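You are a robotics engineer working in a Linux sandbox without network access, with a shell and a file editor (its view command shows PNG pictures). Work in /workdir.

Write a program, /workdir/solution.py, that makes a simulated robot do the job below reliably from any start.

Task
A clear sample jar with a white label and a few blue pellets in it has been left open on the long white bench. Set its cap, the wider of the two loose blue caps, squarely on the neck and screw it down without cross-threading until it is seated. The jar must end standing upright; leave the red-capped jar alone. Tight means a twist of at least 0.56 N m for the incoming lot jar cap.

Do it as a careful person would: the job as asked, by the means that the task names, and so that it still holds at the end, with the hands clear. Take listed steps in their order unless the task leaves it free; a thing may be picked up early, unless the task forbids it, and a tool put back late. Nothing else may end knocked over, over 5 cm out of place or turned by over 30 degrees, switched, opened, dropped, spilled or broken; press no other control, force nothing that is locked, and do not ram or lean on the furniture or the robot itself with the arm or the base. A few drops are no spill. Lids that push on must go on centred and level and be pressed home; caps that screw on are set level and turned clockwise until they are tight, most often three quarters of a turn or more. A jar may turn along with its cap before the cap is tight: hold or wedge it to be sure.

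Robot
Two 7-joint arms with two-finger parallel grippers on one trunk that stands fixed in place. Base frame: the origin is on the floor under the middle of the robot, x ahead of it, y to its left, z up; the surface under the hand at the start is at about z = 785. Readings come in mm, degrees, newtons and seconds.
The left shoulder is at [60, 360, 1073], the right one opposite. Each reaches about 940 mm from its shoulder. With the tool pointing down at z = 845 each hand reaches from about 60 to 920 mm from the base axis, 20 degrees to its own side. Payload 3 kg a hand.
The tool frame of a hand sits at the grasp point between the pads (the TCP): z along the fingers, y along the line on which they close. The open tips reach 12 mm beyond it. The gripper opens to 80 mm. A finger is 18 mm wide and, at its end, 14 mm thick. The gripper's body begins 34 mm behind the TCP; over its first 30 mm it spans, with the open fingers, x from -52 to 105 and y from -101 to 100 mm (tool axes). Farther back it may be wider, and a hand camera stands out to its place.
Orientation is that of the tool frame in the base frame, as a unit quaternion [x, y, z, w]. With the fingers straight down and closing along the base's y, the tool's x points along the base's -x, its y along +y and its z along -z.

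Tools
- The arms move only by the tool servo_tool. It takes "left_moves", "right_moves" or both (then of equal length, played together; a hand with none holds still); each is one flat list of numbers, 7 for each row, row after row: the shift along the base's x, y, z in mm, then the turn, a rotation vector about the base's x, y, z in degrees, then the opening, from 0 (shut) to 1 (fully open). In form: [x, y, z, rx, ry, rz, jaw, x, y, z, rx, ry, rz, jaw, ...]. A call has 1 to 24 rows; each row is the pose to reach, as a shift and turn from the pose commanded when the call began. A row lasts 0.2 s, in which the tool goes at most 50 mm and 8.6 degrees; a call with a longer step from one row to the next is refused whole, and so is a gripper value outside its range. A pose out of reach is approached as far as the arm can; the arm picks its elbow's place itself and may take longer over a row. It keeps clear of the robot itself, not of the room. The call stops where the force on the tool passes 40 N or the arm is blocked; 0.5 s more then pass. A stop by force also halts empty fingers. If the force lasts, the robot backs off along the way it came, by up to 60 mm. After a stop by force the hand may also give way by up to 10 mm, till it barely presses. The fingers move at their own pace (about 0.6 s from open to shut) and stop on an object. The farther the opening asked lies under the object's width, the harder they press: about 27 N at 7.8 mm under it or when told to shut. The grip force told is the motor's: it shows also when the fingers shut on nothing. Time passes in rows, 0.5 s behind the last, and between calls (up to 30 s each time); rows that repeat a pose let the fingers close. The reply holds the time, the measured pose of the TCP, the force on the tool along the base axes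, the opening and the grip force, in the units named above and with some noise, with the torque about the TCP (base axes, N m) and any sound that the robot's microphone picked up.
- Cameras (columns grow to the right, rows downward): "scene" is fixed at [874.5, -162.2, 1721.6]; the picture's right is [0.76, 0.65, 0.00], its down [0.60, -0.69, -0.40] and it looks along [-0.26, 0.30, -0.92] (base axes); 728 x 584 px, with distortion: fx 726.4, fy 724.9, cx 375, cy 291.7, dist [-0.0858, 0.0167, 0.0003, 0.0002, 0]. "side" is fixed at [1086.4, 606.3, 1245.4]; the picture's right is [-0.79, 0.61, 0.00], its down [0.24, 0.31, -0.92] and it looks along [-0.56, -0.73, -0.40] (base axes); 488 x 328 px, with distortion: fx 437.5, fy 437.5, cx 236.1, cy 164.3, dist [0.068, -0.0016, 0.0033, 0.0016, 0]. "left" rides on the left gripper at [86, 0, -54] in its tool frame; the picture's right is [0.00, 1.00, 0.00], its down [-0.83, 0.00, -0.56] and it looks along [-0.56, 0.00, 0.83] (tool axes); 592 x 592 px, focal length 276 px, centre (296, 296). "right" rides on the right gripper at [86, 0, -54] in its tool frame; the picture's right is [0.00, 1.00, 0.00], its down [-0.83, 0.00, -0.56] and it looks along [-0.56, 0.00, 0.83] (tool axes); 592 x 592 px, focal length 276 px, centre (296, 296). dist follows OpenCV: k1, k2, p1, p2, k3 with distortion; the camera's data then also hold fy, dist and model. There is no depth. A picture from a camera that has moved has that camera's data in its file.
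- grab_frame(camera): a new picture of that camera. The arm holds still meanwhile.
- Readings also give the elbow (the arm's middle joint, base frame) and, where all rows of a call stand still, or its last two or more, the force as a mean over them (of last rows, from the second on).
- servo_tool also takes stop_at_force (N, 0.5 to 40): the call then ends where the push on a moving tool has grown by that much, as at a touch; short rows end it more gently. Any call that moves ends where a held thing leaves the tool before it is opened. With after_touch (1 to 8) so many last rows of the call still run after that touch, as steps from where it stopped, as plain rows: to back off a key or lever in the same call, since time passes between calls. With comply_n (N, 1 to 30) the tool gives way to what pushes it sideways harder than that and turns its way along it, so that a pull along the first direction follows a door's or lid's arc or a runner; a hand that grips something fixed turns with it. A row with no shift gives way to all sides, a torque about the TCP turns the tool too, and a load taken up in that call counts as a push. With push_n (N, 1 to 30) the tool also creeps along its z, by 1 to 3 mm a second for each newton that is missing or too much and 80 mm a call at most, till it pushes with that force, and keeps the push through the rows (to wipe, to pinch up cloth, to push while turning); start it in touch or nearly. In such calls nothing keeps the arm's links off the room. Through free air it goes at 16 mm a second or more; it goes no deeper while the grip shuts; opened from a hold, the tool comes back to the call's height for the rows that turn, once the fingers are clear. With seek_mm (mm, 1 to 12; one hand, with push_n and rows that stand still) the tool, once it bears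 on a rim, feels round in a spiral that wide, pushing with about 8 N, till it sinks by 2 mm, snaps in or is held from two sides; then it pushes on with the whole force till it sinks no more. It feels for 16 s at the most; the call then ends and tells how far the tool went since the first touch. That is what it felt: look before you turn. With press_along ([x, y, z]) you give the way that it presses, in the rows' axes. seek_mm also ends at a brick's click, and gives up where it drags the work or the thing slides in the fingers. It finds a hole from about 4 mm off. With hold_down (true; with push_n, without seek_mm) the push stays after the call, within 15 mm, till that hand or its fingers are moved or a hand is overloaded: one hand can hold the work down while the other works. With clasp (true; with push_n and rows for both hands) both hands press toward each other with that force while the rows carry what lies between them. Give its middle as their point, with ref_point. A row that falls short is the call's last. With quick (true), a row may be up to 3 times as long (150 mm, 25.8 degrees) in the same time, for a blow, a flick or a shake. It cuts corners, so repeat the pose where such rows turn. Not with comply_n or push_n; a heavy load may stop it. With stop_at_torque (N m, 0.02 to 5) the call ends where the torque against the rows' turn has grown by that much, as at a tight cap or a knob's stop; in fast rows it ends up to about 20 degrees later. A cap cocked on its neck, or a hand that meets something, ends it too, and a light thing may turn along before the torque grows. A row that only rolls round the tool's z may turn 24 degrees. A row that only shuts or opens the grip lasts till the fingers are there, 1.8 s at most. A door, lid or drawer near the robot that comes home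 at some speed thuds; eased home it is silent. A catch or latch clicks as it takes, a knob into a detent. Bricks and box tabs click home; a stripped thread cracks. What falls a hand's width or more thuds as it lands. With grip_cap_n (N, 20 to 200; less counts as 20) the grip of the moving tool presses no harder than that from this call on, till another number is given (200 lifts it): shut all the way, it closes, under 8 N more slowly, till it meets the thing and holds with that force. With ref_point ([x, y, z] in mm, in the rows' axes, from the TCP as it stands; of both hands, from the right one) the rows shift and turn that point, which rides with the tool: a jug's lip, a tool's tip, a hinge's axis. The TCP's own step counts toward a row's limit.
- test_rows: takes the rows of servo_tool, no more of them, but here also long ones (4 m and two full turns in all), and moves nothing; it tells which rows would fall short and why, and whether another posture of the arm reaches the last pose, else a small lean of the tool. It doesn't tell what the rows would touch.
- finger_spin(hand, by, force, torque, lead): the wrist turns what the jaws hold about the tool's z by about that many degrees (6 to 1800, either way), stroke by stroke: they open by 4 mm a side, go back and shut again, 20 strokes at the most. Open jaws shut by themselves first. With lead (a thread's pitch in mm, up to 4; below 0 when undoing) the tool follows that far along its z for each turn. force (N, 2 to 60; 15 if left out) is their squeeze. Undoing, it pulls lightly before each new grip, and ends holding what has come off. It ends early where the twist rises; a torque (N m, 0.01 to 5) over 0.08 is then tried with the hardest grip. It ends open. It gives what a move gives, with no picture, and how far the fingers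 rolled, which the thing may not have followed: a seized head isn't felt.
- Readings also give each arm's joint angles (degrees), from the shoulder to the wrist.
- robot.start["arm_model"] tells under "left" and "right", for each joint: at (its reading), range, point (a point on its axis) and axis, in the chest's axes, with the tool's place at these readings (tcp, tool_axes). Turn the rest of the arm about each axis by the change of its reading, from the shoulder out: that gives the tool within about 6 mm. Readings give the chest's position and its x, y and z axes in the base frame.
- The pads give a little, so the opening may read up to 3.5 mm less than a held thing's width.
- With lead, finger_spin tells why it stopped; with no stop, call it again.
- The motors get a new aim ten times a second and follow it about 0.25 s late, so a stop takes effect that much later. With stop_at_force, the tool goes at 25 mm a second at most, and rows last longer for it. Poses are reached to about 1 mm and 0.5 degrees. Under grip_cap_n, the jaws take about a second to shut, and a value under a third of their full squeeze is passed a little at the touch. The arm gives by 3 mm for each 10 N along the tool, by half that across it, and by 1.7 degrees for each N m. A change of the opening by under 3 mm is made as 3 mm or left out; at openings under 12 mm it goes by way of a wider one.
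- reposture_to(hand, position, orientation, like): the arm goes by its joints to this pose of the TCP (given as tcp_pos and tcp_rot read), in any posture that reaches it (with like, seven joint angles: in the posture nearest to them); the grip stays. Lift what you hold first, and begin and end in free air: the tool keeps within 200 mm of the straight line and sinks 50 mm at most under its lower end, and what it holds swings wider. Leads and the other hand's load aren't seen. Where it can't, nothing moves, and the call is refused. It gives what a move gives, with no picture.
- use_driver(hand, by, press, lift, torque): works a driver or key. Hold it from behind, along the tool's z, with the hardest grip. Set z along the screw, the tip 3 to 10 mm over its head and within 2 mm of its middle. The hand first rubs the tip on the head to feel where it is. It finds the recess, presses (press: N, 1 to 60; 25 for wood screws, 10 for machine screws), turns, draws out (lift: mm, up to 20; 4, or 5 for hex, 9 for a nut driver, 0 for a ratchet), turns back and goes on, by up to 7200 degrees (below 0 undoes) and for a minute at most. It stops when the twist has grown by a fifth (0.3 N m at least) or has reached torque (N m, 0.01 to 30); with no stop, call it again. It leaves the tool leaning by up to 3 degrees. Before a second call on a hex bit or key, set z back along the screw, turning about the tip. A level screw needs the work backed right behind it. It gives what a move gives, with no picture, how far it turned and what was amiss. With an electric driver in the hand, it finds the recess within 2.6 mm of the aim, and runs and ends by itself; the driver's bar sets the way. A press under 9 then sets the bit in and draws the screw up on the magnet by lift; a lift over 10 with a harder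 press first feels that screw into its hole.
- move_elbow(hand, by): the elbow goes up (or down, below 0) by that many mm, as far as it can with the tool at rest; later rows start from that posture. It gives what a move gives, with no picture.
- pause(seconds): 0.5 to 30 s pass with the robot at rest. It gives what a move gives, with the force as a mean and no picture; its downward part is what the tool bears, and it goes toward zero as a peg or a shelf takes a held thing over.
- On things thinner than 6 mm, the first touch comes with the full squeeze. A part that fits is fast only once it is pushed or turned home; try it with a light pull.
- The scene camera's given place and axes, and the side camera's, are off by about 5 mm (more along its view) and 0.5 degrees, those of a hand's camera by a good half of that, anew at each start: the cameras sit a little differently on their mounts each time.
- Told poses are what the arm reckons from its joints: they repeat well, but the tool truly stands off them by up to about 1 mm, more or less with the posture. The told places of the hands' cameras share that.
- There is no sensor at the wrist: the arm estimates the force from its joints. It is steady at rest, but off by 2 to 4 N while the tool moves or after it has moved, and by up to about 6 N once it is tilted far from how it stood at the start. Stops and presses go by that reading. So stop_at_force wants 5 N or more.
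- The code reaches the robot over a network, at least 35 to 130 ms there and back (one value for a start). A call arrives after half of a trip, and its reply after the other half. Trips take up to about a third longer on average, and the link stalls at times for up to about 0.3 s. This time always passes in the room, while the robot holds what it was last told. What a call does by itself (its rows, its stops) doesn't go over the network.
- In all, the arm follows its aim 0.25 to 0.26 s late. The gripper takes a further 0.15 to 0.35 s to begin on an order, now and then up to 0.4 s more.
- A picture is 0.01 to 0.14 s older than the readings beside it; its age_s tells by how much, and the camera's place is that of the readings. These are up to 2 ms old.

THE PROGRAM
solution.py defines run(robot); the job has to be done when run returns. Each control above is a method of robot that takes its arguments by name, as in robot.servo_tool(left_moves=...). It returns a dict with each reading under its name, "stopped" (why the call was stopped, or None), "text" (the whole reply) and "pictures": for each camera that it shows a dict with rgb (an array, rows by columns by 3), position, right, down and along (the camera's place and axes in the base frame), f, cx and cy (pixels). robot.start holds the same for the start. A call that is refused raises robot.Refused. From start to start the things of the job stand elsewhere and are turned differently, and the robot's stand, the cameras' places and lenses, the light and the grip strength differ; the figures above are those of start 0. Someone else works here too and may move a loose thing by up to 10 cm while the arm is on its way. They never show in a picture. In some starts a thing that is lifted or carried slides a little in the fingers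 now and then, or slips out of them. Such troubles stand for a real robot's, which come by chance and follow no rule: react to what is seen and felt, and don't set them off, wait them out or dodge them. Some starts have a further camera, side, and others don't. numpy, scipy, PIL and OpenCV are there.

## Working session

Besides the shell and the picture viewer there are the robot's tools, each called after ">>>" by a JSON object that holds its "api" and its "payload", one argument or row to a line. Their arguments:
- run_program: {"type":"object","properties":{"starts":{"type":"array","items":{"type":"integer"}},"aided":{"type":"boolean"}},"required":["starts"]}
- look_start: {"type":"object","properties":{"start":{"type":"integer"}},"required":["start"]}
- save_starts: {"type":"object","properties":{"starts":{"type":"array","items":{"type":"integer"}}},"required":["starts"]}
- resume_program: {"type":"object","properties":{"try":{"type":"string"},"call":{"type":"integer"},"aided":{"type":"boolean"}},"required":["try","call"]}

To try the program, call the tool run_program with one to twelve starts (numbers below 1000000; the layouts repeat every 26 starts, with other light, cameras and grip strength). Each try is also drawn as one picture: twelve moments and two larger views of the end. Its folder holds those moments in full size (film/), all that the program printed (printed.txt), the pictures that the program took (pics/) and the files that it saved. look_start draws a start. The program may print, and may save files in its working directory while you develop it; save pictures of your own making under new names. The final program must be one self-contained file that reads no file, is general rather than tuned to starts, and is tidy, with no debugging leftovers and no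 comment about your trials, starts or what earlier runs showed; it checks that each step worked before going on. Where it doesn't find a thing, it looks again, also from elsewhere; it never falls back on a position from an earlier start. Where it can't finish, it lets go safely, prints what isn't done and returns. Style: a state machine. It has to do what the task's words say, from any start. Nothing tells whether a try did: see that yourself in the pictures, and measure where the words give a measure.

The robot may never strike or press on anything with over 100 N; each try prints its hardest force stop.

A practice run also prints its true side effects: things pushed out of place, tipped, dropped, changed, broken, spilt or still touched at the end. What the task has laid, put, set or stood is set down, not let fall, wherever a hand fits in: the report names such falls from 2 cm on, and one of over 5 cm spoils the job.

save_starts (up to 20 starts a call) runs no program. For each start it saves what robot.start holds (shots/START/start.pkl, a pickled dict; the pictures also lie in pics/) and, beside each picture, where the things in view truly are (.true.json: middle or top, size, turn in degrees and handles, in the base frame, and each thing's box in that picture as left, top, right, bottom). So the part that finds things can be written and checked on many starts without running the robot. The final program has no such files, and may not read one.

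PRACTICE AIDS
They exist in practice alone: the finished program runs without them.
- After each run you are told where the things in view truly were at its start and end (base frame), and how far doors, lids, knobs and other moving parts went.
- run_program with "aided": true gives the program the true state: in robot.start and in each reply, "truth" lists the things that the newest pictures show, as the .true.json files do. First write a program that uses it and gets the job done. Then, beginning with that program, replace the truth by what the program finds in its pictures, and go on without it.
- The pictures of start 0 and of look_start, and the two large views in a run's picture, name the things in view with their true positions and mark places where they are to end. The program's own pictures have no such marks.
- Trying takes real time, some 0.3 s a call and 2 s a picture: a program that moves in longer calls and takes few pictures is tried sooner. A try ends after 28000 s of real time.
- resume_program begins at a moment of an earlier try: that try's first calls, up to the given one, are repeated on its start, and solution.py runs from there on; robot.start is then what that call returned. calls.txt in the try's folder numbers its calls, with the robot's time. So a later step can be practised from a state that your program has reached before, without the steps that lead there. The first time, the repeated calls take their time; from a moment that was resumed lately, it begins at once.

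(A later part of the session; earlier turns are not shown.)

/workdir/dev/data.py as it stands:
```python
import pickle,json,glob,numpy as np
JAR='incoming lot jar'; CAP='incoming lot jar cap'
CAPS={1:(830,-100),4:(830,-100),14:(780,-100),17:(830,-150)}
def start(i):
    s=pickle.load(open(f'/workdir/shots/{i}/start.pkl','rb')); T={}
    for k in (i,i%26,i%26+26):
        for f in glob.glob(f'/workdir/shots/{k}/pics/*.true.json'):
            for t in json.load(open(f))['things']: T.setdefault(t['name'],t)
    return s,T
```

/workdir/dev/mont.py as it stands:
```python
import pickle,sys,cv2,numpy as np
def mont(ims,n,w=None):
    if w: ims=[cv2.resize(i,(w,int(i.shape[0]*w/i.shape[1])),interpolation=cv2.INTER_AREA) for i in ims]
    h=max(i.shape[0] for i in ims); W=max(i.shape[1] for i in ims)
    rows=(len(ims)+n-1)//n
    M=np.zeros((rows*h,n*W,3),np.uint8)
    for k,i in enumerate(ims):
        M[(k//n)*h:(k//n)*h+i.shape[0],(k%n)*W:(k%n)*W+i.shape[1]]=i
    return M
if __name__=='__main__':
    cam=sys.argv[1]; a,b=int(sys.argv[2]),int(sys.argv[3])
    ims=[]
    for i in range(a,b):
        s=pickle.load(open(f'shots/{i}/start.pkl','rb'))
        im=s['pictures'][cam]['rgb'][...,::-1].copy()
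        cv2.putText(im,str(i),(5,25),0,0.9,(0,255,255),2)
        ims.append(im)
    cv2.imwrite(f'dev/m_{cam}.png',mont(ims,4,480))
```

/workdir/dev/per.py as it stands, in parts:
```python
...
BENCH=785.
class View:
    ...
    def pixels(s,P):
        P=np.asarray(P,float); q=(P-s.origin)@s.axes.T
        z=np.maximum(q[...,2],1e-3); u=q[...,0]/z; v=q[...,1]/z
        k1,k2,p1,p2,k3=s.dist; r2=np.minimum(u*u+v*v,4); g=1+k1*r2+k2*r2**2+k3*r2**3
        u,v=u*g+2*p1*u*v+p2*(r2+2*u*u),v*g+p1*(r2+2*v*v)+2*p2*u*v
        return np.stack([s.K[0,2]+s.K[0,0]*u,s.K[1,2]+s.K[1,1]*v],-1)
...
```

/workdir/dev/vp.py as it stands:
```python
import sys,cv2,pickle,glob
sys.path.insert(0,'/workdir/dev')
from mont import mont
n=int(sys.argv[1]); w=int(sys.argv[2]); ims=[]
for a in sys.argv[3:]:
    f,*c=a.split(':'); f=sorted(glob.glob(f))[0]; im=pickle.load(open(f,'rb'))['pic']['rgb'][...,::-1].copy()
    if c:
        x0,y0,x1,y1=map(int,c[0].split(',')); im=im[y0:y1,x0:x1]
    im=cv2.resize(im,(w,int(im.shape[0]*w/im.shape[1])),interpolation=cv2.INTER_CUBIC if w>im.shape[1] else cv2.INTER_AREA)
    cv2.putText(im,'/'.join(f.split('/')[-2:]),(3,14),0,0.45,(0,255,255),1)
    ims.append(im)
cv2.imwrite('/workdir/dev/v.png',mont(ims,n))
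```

View /workdir/dev/v.png

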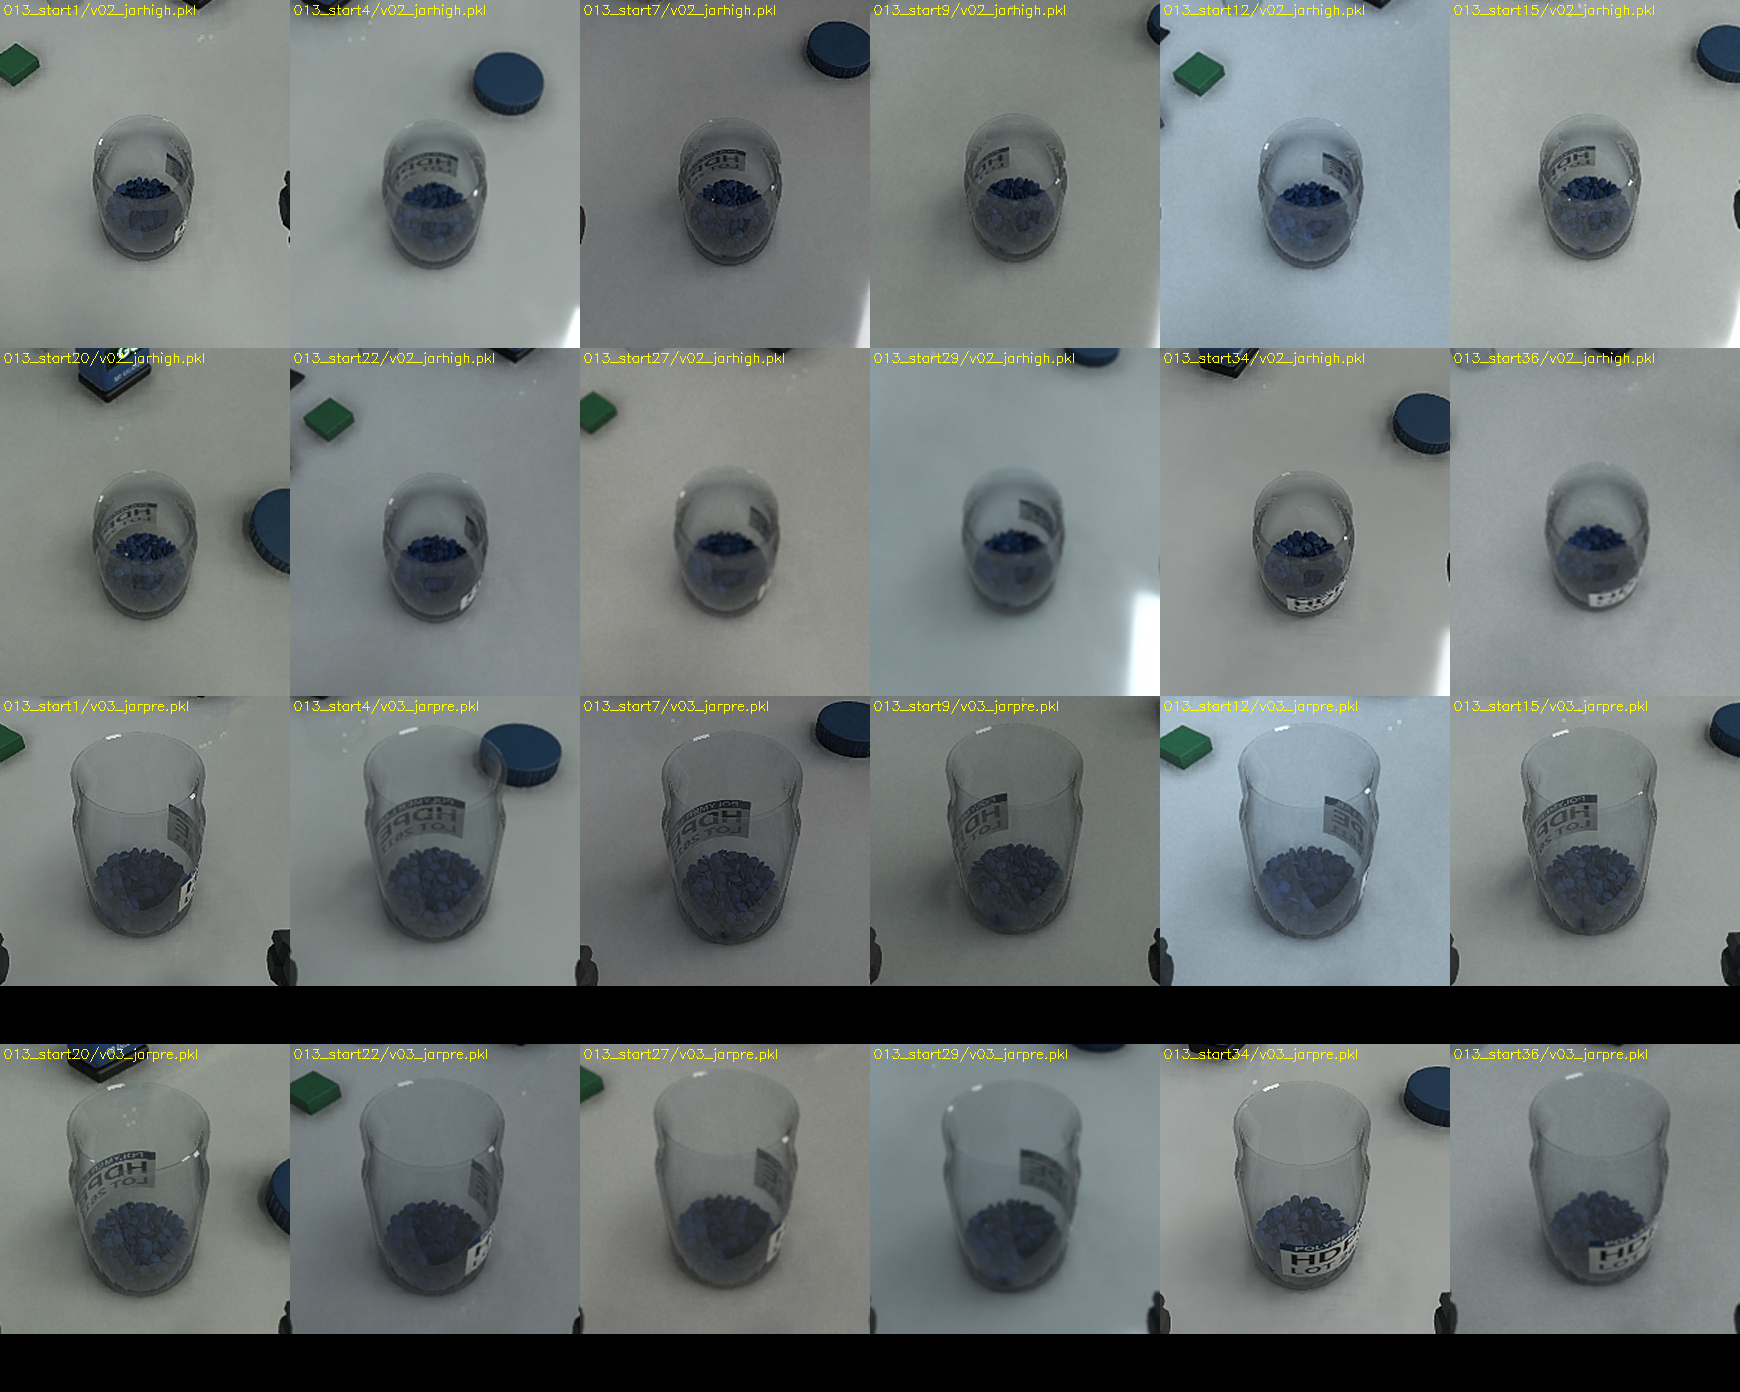

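```bash
cd /workdir; cat >> dev/per.py <<'E'
JAR_RINGS=[(28,0),(28,60),(25,85)]
CAP_RINGS=[(28,0),(28,15)]
def sample(img,uv): return map_coordinates(img,[uv[...,1],uv[...,0]],order=1,mode='constant',cval=np.nan)
def silhouette(view,xy,rings,z0=BENCH,n=72):
    a=np.linspace(0,2*np.pi,60,endpoint=False)
    P=np.vstack([np.c_[xy[0]+r*np.cos(a),xy[1]+r*np.sin(a),np.full(60,z0+z)] for r,z in rings])
    uv=view.pixels(P); h=cv2.convexHull(uv.astype(np.float32),returnPoints=False)[:,0]; h=np.r_[h,h[0]]
    s=np.r_[0,np.cumsum(np.linalg.norm(np.diff(uv[h],axis=0),axis=1))]; t=np.linspace(0,s[-1],n,endpoint=False)
    P=np.stack([np.interp(t,s,P[h,k]) for k in range(3)],1); uv=view.pixels(P)
    d=np.roll(uv,-1,0)-np.roll(uv,1,0); nrm=np.c_[d[:,1],-d[:,0]]/np.linalg.norm(d,axis=1)[:,None]
    nrm*=np.sign(((uv-uv.mean(0))*nrm).sum())
    return P,nrm
def match(view,img,xy,rings,span,contrast,z0=BENCH,w=1.5):
    for reach,step in((span,1.5),(1.5,.25)):
        P,nrm=silhouette(view,xy,rings,z0)
        g=np.arange(-reach,reach+1e-6,step); S=np.stack(np.meshgrid(g,g,0),-1).reshape(-1,3)
        uv=view.pixels(P+S[:,None])
        e=np.nan_to_num(np.tanh((sample(img,uv+w*nrm)-sample(img,uv-w*nrm))/contrast)).mean(1)
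        xy=xy+S[e.argmax(),:2]
    return xy,e.max()
E
cat > dev/t2.py <<'E'
import sys,glob,pickle; sys.path.insert(0,'/workdir/dev')
from data import *; from per import *
from scipy.spatial.transform import Rotation as Rot
np.set_printoptions(precision=1,suppress=True,linewidth=200,floatmode='fixed')
for s in [1,4,7,9,12,15,20,22,27,29,34,36]:
    out=''
    for tag in ['jarhigh','jarpre','witness','witness2']:
        d=pickle.load(open(glob.glob(f'runs/013_start{s}/v*_{tag}.pkl')[0],'rb')); v=View(d['pic']); j=np.array(d['truth'][JAR]['centre'][:2])
        xy,e=match(v,v.light,j+[9,-11],JAR_RINGS,24,.15)
        y=Rot.from_quat(d['now']['left_tcp_rot']).apply([0,1,0])[:2]; f=np.array([y[1],-y[0]])
        out+=' | %s %.2f'%(np.array([(xy-j)@y,(xy-j)@f]),e)
    print(s,out)
for i in range(40):
    s,T=start(i); j=np.array(T[JAR]['centre'][:2]); c=np.array(T[CAP]['centre'][:2] if CAP in T else CAPS[i%26]); v=View(s['pictures']['scene'])
    xy,e=match(v,v.light,j,JAR_RINGS,30,.15); c2,e2=match(v,v.light,c,CAP_RINGS,24,.15); j2,e3=match(v,v.light,c2,JAR_RINGS,12,.15); c3,e4=match(v,v.light,xy,CAP_RINGS,12,.15)
    print(i,xy-j,'%.2f'%e,c2-c,'%.2f'%e2,'jar on cap %.2f cap on jar %.2f'%(e3,e4))
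E
python dev/t2.py
```

```text
1  | [-2.5 -4.6] 0.73 | [-2.8 -6.0] 0.51 | [-3.5 -3.9] 0.59 | [-3.2 -4.2] 0.58
4  | [-0.5  1.8] 0.80 | [-0.1  2.6] 0.58 | [0.1 1.2] 0.64 | [-0.1  1.7] 0.56
7  | [2.7 0.8] 0.81 | [2.7 0.7] 0.64 | [2.4 0.9] 0.76 | [2.4 2.5] 0.68
9  | [-0.9 -3.2] 0.79 | [-0.6 -3.9] 0.67 | [-1.1 -3.6] 0.76 | [-1.0 -3.8] 0.74
12  | [ 0.7 -0.0] 0.79 | [ 0.9 -0.6] 0.68 | [ 0.8 -2.3] 0.72 | [ 0.9 -2.2] 0.69
15  | [-2.4 -3.9] 0.78 | [-2.1 -4.6] 0.59 | [-2.3 -2.1] 0.73 | [-2.2 -2.7] 0.67
20  | [-1.2  3.4] 0.74 | [-1.4  3.5] 0.58 | [-2.5 -1.8] 0.72 | [-2.5 -1.0] 0.66
22  | [0.2 4.4] 0.72 | [-0.0  2.1] 0.62 | [-0.7  3.5] 0.71 | [-0.4  3.5] 0.68
27  | [ 0.5 -0.5] 0.74 | [ 0.4 -2.1] 0.62 | [ 0.9 -4.4] 0.63 | [ 0.7 -4.9] 0.63
29  | [-2.0  0.8] 0.76 | [-2.3 -0.1] 0.59 | [-2.5  0.6] 0.65 | [-2.4  0.4] 0.59
34  | [-1.2  2.2] 0.70 | [-0.9  0.2] 0.47 | [-1.4  2.7] 0.58 | [-1.6  2.6] 0.55
36  | [ 0.1 -2.8] 0.76 | [ 0.4 -2.9] 0.68 | [ 0.1 -4.5] 0.61 | [ 0.6 -4.7] 0.55
0 [-5.5 -1.8] 0.96 [-3.5 -2.5] 0.97 jar on cap 0.92 cap on jar 0.82
1 [-2.8  7.5] 0.97 [-5.5  4.5] 0.99 jar on cap 0.65 cap on jar 0.94
2 [-7.2 -2.2] 0.97 [-6.8 -1.2] 0.98 jar on cap 0.88 cap on jar 0.86
3 [15.0  1.8] 0.97 [14.0 -1.2] 0.99 jar on cap 0.74 cap on jar 0.92
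4 [-3.8 -2.8] 0.99 [-3.0 -3.0] 0.96 jar on cap 0.88 cap on jar 0.98
5 [ 1.2 -8.8] 0.97 [ 0.5 -6.8] 0.99 jar on cap 0.83 cap on jar 0.94
6 [0.8 2.8] 0.94 [2.2 4.2] 0.96 jar on cap 0.95 cap on jar 0.85
7 [ 2.0 -3.2] 0.91 [ 0.2 -3.2] 0.98 jar on cap 0.85 cap on jar 0.79
8 [ 11.8 -15.8] 0.97 [ 11.0 -18.5] 0.98 jar on cap 0.89 cap on jar 0.88
9 [9.5 4.2] 0.98 [7.8 2.0] 0.99 jar on cap 0.76 cap on jar 0.84
10 [-7.0 -0.5] 0.99 [-4.8  0.0] 0.98 jar on cap 0.81 cap on jar 0.99
11 [4.2 8.2] 0.95 [3.5 8.0] 0.94 jar on cap 0.93 cap on jar 0.81
12 [ 0.8 -7.5] 0.92 [ 2.2 -6.5] 0.98 jar on cap 0.88 cap on jar 0.80
13 [-9.2 -6.0] 0.97 [-8.5 -6.2] 0.96 jar on cap 0.96 cap on jar 0.86
14 [-2.0  6.0] 0.97 [-1.0  4.5] 0.98 jar on cap 0.90 cap on jar 0.88
15 [15.0  1.8] 0.94 [15.2  2.8] 1.00 jar on cap 0.60 cap on jar 0.80
16 [1.5 6.0] 0.97 [3.8 6.0] 0.96 jar on cap 0.87 cap on jar 0.94
17 [-9.8 -0.8] 0.99 [-8.0  0.2] 0.98 jar on cap 0.87 cap on jar 0.99
18 [-3.0  4.8] 0.94 [-1.2  3.5] 0.95 jar on cap 0.83 cap on jar 0.80
19 [-2.2  1.2] 0.96 [-0.2  0.0] 1.00 jar on cap 0.63 cap on jar 0.77
20 [-6.5 -5.0] 0.98 [-4.5 -4.5] 0.95 jar on cap 0.91 cap on jar 0.98
21 [-3.8  5.5] 0.96 [-2.8  5.5] 0.99 jar on cap 0.84 cap on jar 0.82
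22 [3.5 3.5] 0.99 [2.2 3.8] 0.98 jar on cap 0.89 cap on jar 0.98
23 [1.5 2.8] 0.96 [3.0 3.0] 0.99 jar on cap 0.79 cap on jar 0.91
24 [0.2 2.5] 0.97 [-1.8  3.8] 1.00 jar on cap 0.60 cap on jar 0.80
25 [0.2 3.5] 0.97 [3.2 5.0] 0.96 jar on cap 0.88 cap on jar 0.87
26 [8.5 2.0] 0.96 [8.5 2.8] 1.00 jar on cap 0.94 cap on jar 0.93
27 [ 2.5 -4.8] 0.95 [ 3.5 -6.8] 0.98 jar on cap 0.96 cap on jar 0.94
28 [-2.2 -6.0] 0.95 [-2.5 -3.8] 0.99 jar on cap 0.75 cap on jar 0.86
29 [-7.0 13.2] 0.94 [-8.5 11.0] 0.97 jar on cap 0.95 cap on jar 0.84
30 [-1.5  0.2] 0.98 [-0.2  0.8] 0.97 jar on cap 0.96 cap on jar 0.96
31 [ 4.2 -3.5] 0.96 [ 6.0 -6.8] 0.99 jar on cap 0.76 cap on jar 0.90
32 [1.5 4.5] 0.97 [1.5 1.8] 0.99 jar on cap 0.80 cap on jar 0.86
33 [ -2.2 -10.5] 0.98 [ -1.2 -10.8] 1.00 jar on cap 0.71 cap on jar 0.83
34 [2.2 5.5] 0.99 [2.8 5.8] 0.97 jar on cap 0.87 cap on jar 0.98
35 [-3.5 -9.0] 0.97 [-0.8 -6.5] 0.98 jar on cap 0.89 cap on jar 0.88
36 [-5.0 -3.2] 0.93 [-3.8 -2.8] 1.00 jar on cap 0.68 cap on jar 0.82
37 [ 7.2 10.5] 0.96 [ 8.5 10.8] 0.97 jar on cap 0.86 cap on jar 0.87
38 [-3.2 -0.2] 0.96 [-2.8 -0.8] 0.99 jar on cap 0.79 cap on jar 0.87
39 [6.5 8.8] 0.90 [6.8 9.2] 0.99 jar on cap 0.77 cap on jar 0.86
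```

```bash
cd /workdir; python dev/vp.py 3 560 $(for s in 1 4 7 29 34 36; do echo "runs/013_start$s/v*jarhigh*:110,340,490,480"; done) $(for s in 1 4 7 29 34 36; do echo "runs/013_start$s/v*caplow*:110,340,490,480"; done) $(for s in 1 4 7 29 34 36; do echo "runs/013_start$s/v*caphigh*:110,340,490,480"; done)
```

```text
(no output)
```

View /workdir/dev/v.png

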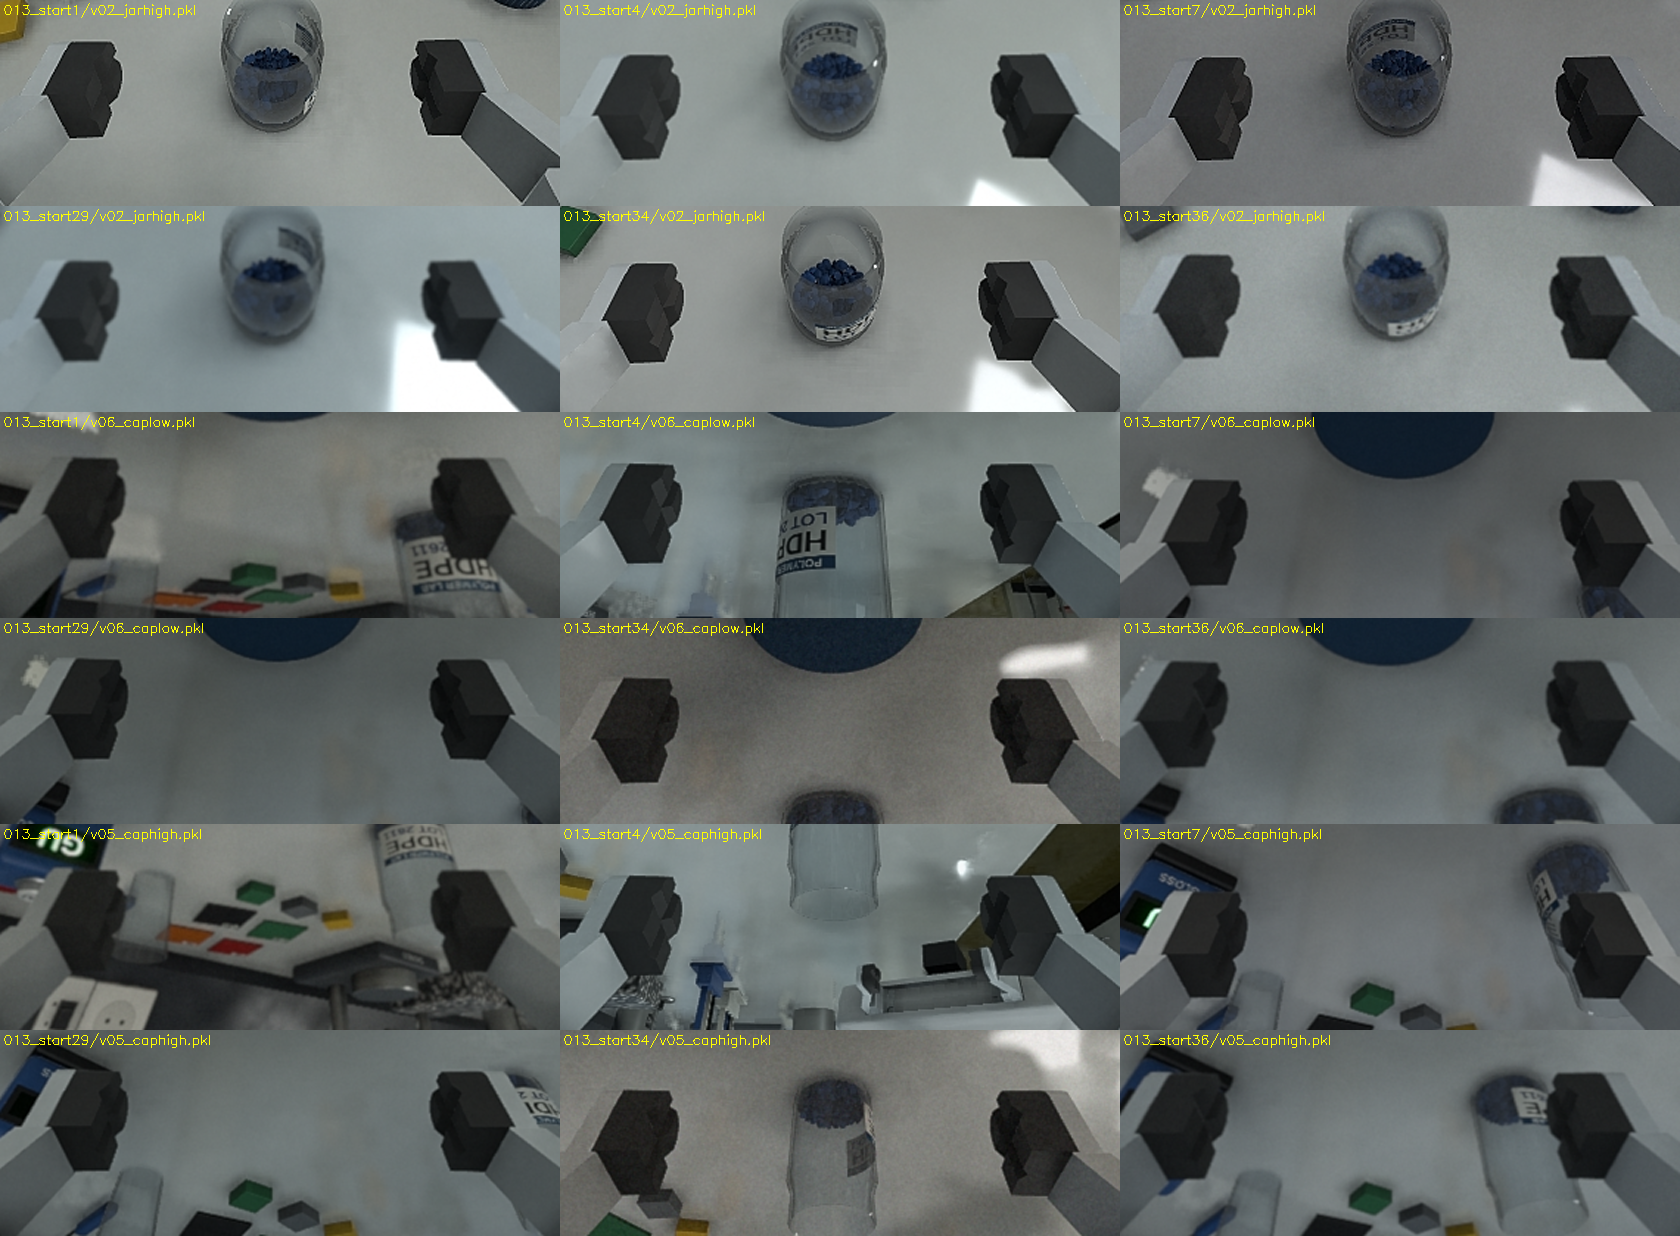

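```bash
cd /workdir; cat > dev/t3.py <<'E'
import sys,glob,pickle; sys.path.insert(0,'/workdir/dev')
from data import *; from per import *
from scipy.spatial.transform import Rotation as Rot
np.set_printoptions(precision=1,suppress=True,linewidth=200,floatmode='fixed')
d=pickle.load(open(glob.glob(f'runs/013_start12/v*_jarhigh.pkl')[0],'rb')); v=View(d['pic'])
R=Rot.from_quat(d['now']['left_tcp_rot']); p=np.array(d['now']['left_tcp_pos'])
print(R.inv().apply(v.origin-p))
ims=[]
for x0 in(120,375):
    im=cv2.resize(d['pic']['rgb'][360:460,x0:x0+100,::-1],None,fx=7,fy=7,interpolation=cv2.INTER_CUBIC)
    for k in range(0,100,10):
        cv2.putText(im,str(x0+k),(k*7,12),0,.4,(0,0,255)); cv2.putText(im,str(360+k),(0,k*7+4),0,.4,(0,0,255))
        for m in range(0,100,10): cv2.circle(im,(k*7+3,m*7+3),1,(0,0,255),-1)
    for x in(-8.5,8.5):
      for y in(40,54):
        for z in(-5.6,11.4):
            u=v.pixels(p+R.apply([x,y*(1 if x0>200 else -1),z])); cv2.circle(im,(int((u[0]-x0)*7+3),int((u[1]-360)*7+3)),3,(0,255,0),-1)
    ims.append(im)
cv2.imwrite('dev/v.png',np.hstack(ims))
E
python dev/t3.py
```

```text
[ 85.8  -0.4 -55.4]
```

View /workdir/dev/v.png

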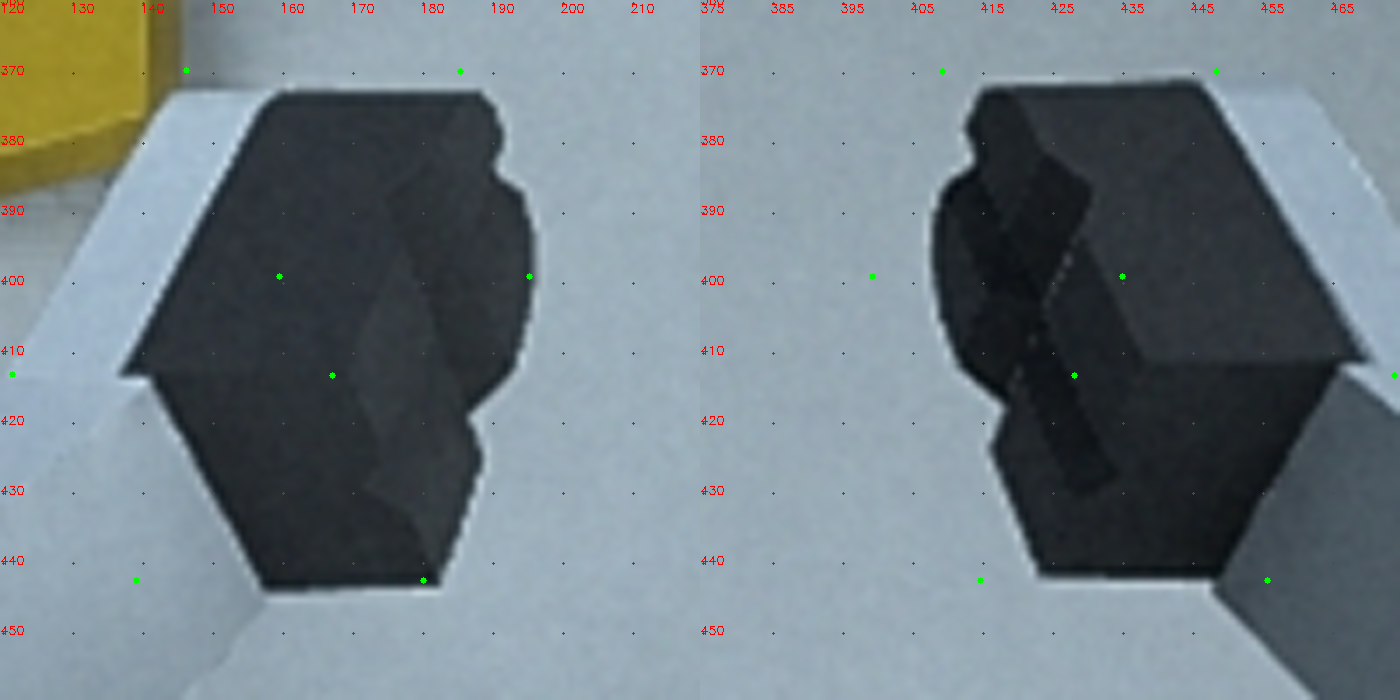

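```bash
cd /workdir; cat > dev/per2.py <<'E'
from per import *
import itertools
CAMERA=np.array([86.,0,-54]); 
def tool_frame(view):
    y=view.axes[0]; x=-0.8268*view.axes[1]-0.5626*view.axes[2]; z=np.cross(x,y)
    A=np.array([x,y,z]); return view.origin-CAMERA@A,A
def hull(view,P,n=72):
    uv=view.pixels(P); h=cv2.convexHull(uv.astype(np.float32),returnPoints=False)[:,0]; h=np.r_[h,h[0]]
    s=np.r_[0,np.cumsum(np.linalg.norm(np.diff(uv[h],axis=0),axis=1))]; t=np.linspace(0,s[-1],n,endpoint=False)
    P=np.stack([np.interp(t,s,P[h,k]) for k in range(3)],1); uv=view.pixels(P)
    d=np.roll(uv,-1,0)-np.roll(uv,1,0); nrm=np.c_[d[:,1],-d[:,0]]/np.linalg.norm(d,axis=1)[:,None]
    nrm*=np.sign(((uv-uv.mean(0))*nrm).sum())
    return P,nrm
BOX=[(-8.5,8.5),(40,48.5),(-5.6,11.4)]
def mount(view,box=BOX):
    p,A=tool_frame(view); C=np.array(list(itertools.product(*box)))
    H=[hull(view,p+(C*[1,s,1])@A,40) for s in(1,-1)]; P=np.vstack([h[0] for h in H]); nrm=np.vstack([h[1] for h in H])
    best=np.zeros(3)
    for reach,step,w in((8,1,2.5),(1,.2,1.5)):
        g=np.arange(-reach,reach+1e-6,step); S=best+np.stack(np.meshgrid(g,g,g),-1).reshape(-1,3)
        uv=view.pixels(P-(S@A)[:,None])
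        e=np.nan_to_num(np.tanh((sample(view.light,uv+w*nrm)-sample(view.light,uv-w*nrm))/.6)).mean(1); best=S[e.argmax()]
    return best,e.max(),A
E
cat > dev/t4.py <<'E'
import sys,glob,pickle,time; sys.path.insert(0,'/workdir/dev')
from data import *; from per2 import *
np.set_printoptions(precision=1,suppress=True,linewidth=200,floatmode='fixed',sign=' ')
M=[]
for i in range(40):
    s,T=start(i)
    for h in('left','right'):
        b,e,A=mount(View(s['pictures'][h])); M.append([*b,e])
M=np.array(M); print(M.mean(0),M.std(0),np.sort(M[:,3])[::8]*10)
for s in [1,4,7,9,12,15,20,22,27,29,34,36]:
    out=''; st,_=start(s); b,e,A=mount(View(st['pictures']['left'])); out+='%s %.2f'%(b,e)
    for tag in ['jarhigh','jarpre','witness']:
        d=pickle.load(open(glob.glob(f'runs/013_start{s}/v*_{tag}.pkl')[0],'rb')); v=View(d['pic']); j=np.array(d['truth'][JAR]['centre'][:2])
        t=time.time(); b,e0,A=mount(v); t=time.time()-t
        v=View(d['pic'],b@A)
        xy,e=match(v,v.light,j+[9,-11],JAR_RINGS,24,.15)
        y=A[1,:2]; f=np.array([y[1],-y[0]])
        out+=' | %s %.2f %s %.2f'%(b,e0,np.array([(xy-j)@y,(xy-j)@f]),e)
    print('%2d'%s,out)
print(t)
for s in [1,4,7,9,12,15,20,22,27,29,34,36]:
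    out=''; st,_=start(s); b,e,A=mount(View(st['pictures']['right'])); out+='%s %.2f'%(b,e)
    for tag in ['caphigh','caplow']:
        d=pickle.load(open(glob.glob(f'runs/013_start{s}/v*_{tag}.pkl')[0],'rb')); v=View(d['pic']); j=np.array(d['truth'][CAP]['centre'][:2])
        b,e0,A=mount(v); v=View(d['pic'],b@A)
        xy,e=match(v,v.light,j+[9,-11],CAP_RINGS,24,.4)
        y=A[1,:2]; f=np.array([y[1],-y[0]])
        out+=' | %s %.2f %s %.2f'%(b,e0,np.array([(xy-j)@y,(xy-j)@f]),e)
    print('%2d'%s,out)
E
python dev/t4.py
```

```text
[-1.2 -0.1 -0.3  0.6] [ 2.3  1.7  2.5  0.0] [ 5.2  5.7  6.0  6.2  6.3  6.4  6.5  6.6  6.7  6.9]
 1 [ 1.6  2.4 -6.4] 0.70 | [ 1.6  2.4 -6.4] 0.71 [-0.4 -0.4] 0.78 | [ 1.6  2.4 -6.4] 0.69 [-0.4 -0.0] 0.62 | [ 1.6  2.4 -6.4] 0.70 [-1.2  0.2] 0.74
 4 [-1.8 -0.2  0.8] 0.67 | [-1.8 -0.2  0.8] 0.69 [-0.5  2.3] 0.78 | [-1.8 -0.2  0.8] 0.68 [ 0.1  1.8] 0.49 | [-1.8 -0.2  0.8] 0.69 [ 0.2  3.6] 0.63
 7 [ 1.0 -2.4 -0.4] 0.53 | [ 0.4 -2.4 -0.4] 0.71 [ 0.1  0.9] 0.81 | [ 0.6 -2.4 -0.4] 0.70 [ 0.3  0.4] 0.67 | [ 0.4 -2.4 -0.4] 0.71 [ 0.0  1.1] 0.77
 9 [-1.8  0.2 -4.6] 0.73 | [-2.0  0.2 -4.6] 0.71 [-0.8  2.1] 0.79 | [-2.0  0.2 -4.6] 0.70 [-0.5  1.7] 0.64 | [-2.0  0.2 -4.6] 0.72 [-0.9  2.4] 0.74
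12 [-3.6 -2.2  0.2] 0.66 | [-3.6 -2.2  0.2] 0.69 [-1.3  2.6] 0.78 | [-3.6 -2.2  0.2] 0.67 [-1.7  1.5] 0.59 | [-3.6 -2.2  0.2] 0.68 [-1.4  3.8] 0.70
15 [ 0.6  1.6 -5.0] 0.67 | [ 0.6  1.6 -5.2] 0.71 [-0.9  0.1] 0.80 | [ 0.8  1.6 -5.2] 0.69 [-0.5  0.3] 0.68 | [ 0.6  1.6 -5.2] 0.70 [-0.7  1.3] 0.78
20 [ 0.6  1.8  2.4] 0.52 | [ 0.2  1.6  2.4] 0.67 [ 0.5  1.2] 0.74 | [ 0.4  1.6  2.4] 0.67 [ 0.2  1.2] 0.57 | [ 0.2  1.6  2.4] 0.68 [-1.1 -2.5] 0.72
22 [-0.4  1.0  2.8] 0.64 | [-0.6  0.8  2.8] 0.69 [ 1.1  2.5] 0.71 | [-0.6  0.8  2.8] 0.68 [ 0.9  0.9] 0.57 | [-0.6  0.8  2.8] 0.69 [ 0.2  2.7] 0.68
27 [-4.4 -0.2  2.2] 0.65 | [-4.4 -0.4  2.2] 0.68 [-0.2 -0.2] 0.72 | [-4.4 -0.4  2.2] 0.66 [ 0.2 -1.2] 0.56 | [-4.4 -0.4  2.2] 0.67 [ 0.4  0.0] 0.68
29 [ 0.8  1.2 -1.4] 0.61 | [ 0.6  1.2 -1.4] 0.66 [-0.9  1.6] 0.77 | [ 0.6  1.2 -1.4] 0.65 [-1.0  1.0] 0.64 | [ 0.6  1.2 -1.4] 0.66 [-1.2  1.5] 0.68
34 [ 3.0  1.0 -2.6] 0.65 | [ 3.0  1.0 -2.4] 0.69 [-0.2  2.4] 0.77 | [ 3.2  1.0 -2.6] 0.67 [-0.2  1.8] 0.62 | [ 3.0  1.0 -2.6] 0.69 [-0.4  3.6] 0.72
36 [-2.4 -0.0 -0.2] 0.63 | [-2.6 -0.0 -0.4] 0.68 [-0.1 -0.7] 0.75 | [-2.4 -0.0 -0.4] 0.66 [ 0.4 -1.3] 0.61 | [-2.6 -0.0 -0.4] 0.67 [ 0.1 -0.9] 0.60
0.04652070999145508
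 1 [-1.8 -0.8 -2.0] 0.64 | [-1.8 -1.0 -2.0] 0.54 [-0.7 -0.3] 0.77 | [-1.8 -0.8 -2.0] 0.66 [-0.5 -0.1] 0.81
 4 [ 1.0  1.0 -2.4] 0.67 | [ 1.2  1.0 -2.4] 0.63 [ 0.2  1.5] 0.82 | [ 1.0  1.0 -2.4] 0.68 [-0.1  1.7] 0.85
 7 [ 0.4 -2.4  3.0] 0.69 | [ 0.2 -2.4  3.0] 0.65 [-0.8  1.0] 0.79 | [ 0.2 -2.4  3.0] 0.66 [-0.3  1.1] 0.81
 9 [-3.8 -1.2  0.2] 0.64 | [-3.6 -1.4  0.4] 0.53 [ 1.5  1.3] 0.82 | [-3.8 -1.4  0.4] 0.67 [ 1.1  0.6] 0.77
12 [-0.8 -2.0 -1.4] 0.62 | [-1.0 -1.8 -1.6] 0.69 [-0.1  0.9] 0.77 | [-0.8 -1.8 -1.4] 0.67 [-0.7  0.4] 0.75
15 [ 0.6 -0.8  2.6] 0.59 | [ 0.6 -0.8  2.6] 0.60 [ 1.0  0.8] 0.80 | [ 0.6 -0.8  2.6] 0.62 [ 0.3  1.2] 0.83
20 [-1.4  1.0  2.8] 0.62 | [-1.2  1.0  2.8] 0.53 [ 1.6  0.8] 0.77 | [-1.2  1.0  2.8] 0.63 [ 1.3  1.3] 0.79
22 [-3.6 -1.0  2.4] 0.59 | [-3.4 -1.0  2.4] 0.58 [ 0.9 -0.3] 0.81 | [-3.4 -1.0  2.4] 0.65 [ 1.3  0.8] 0.85
27 [-1.6  1.8  0.6] 0.66 | [-1.6  1.8  0.6] 0.56 [-0.8  0.6] 0.78 | [-1.6  1.8  0.6] 0.65 [-0.8  1.0] 0.84
29 [-2.0 -1.2 -3.2] 0.66 | [-2.0 -1.2 -3.2] 0.73 [-0.2  0.2] 0.81 | [-2.0 -1.2 -3.2] 0.71 [ 0.1  1.1] 0.83
34 [-0.8 -0.0  1.6] 0.62 | [-0.8 -0.0  1.6] 0.67 [ 0.2  1.3] 0.83 | [-0.8 -0.0  1.6] 0.72 [ 0.5  1.4] 0.84
36 [-6.0  2.0  0.6] 0.61 | [-6.0  2.0  0.6] 0.64 [-1.0 -0.8] 0.76 | [-5.8  2.0  0.6] 0.66 [-1.3 -0.8] 0.81
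```

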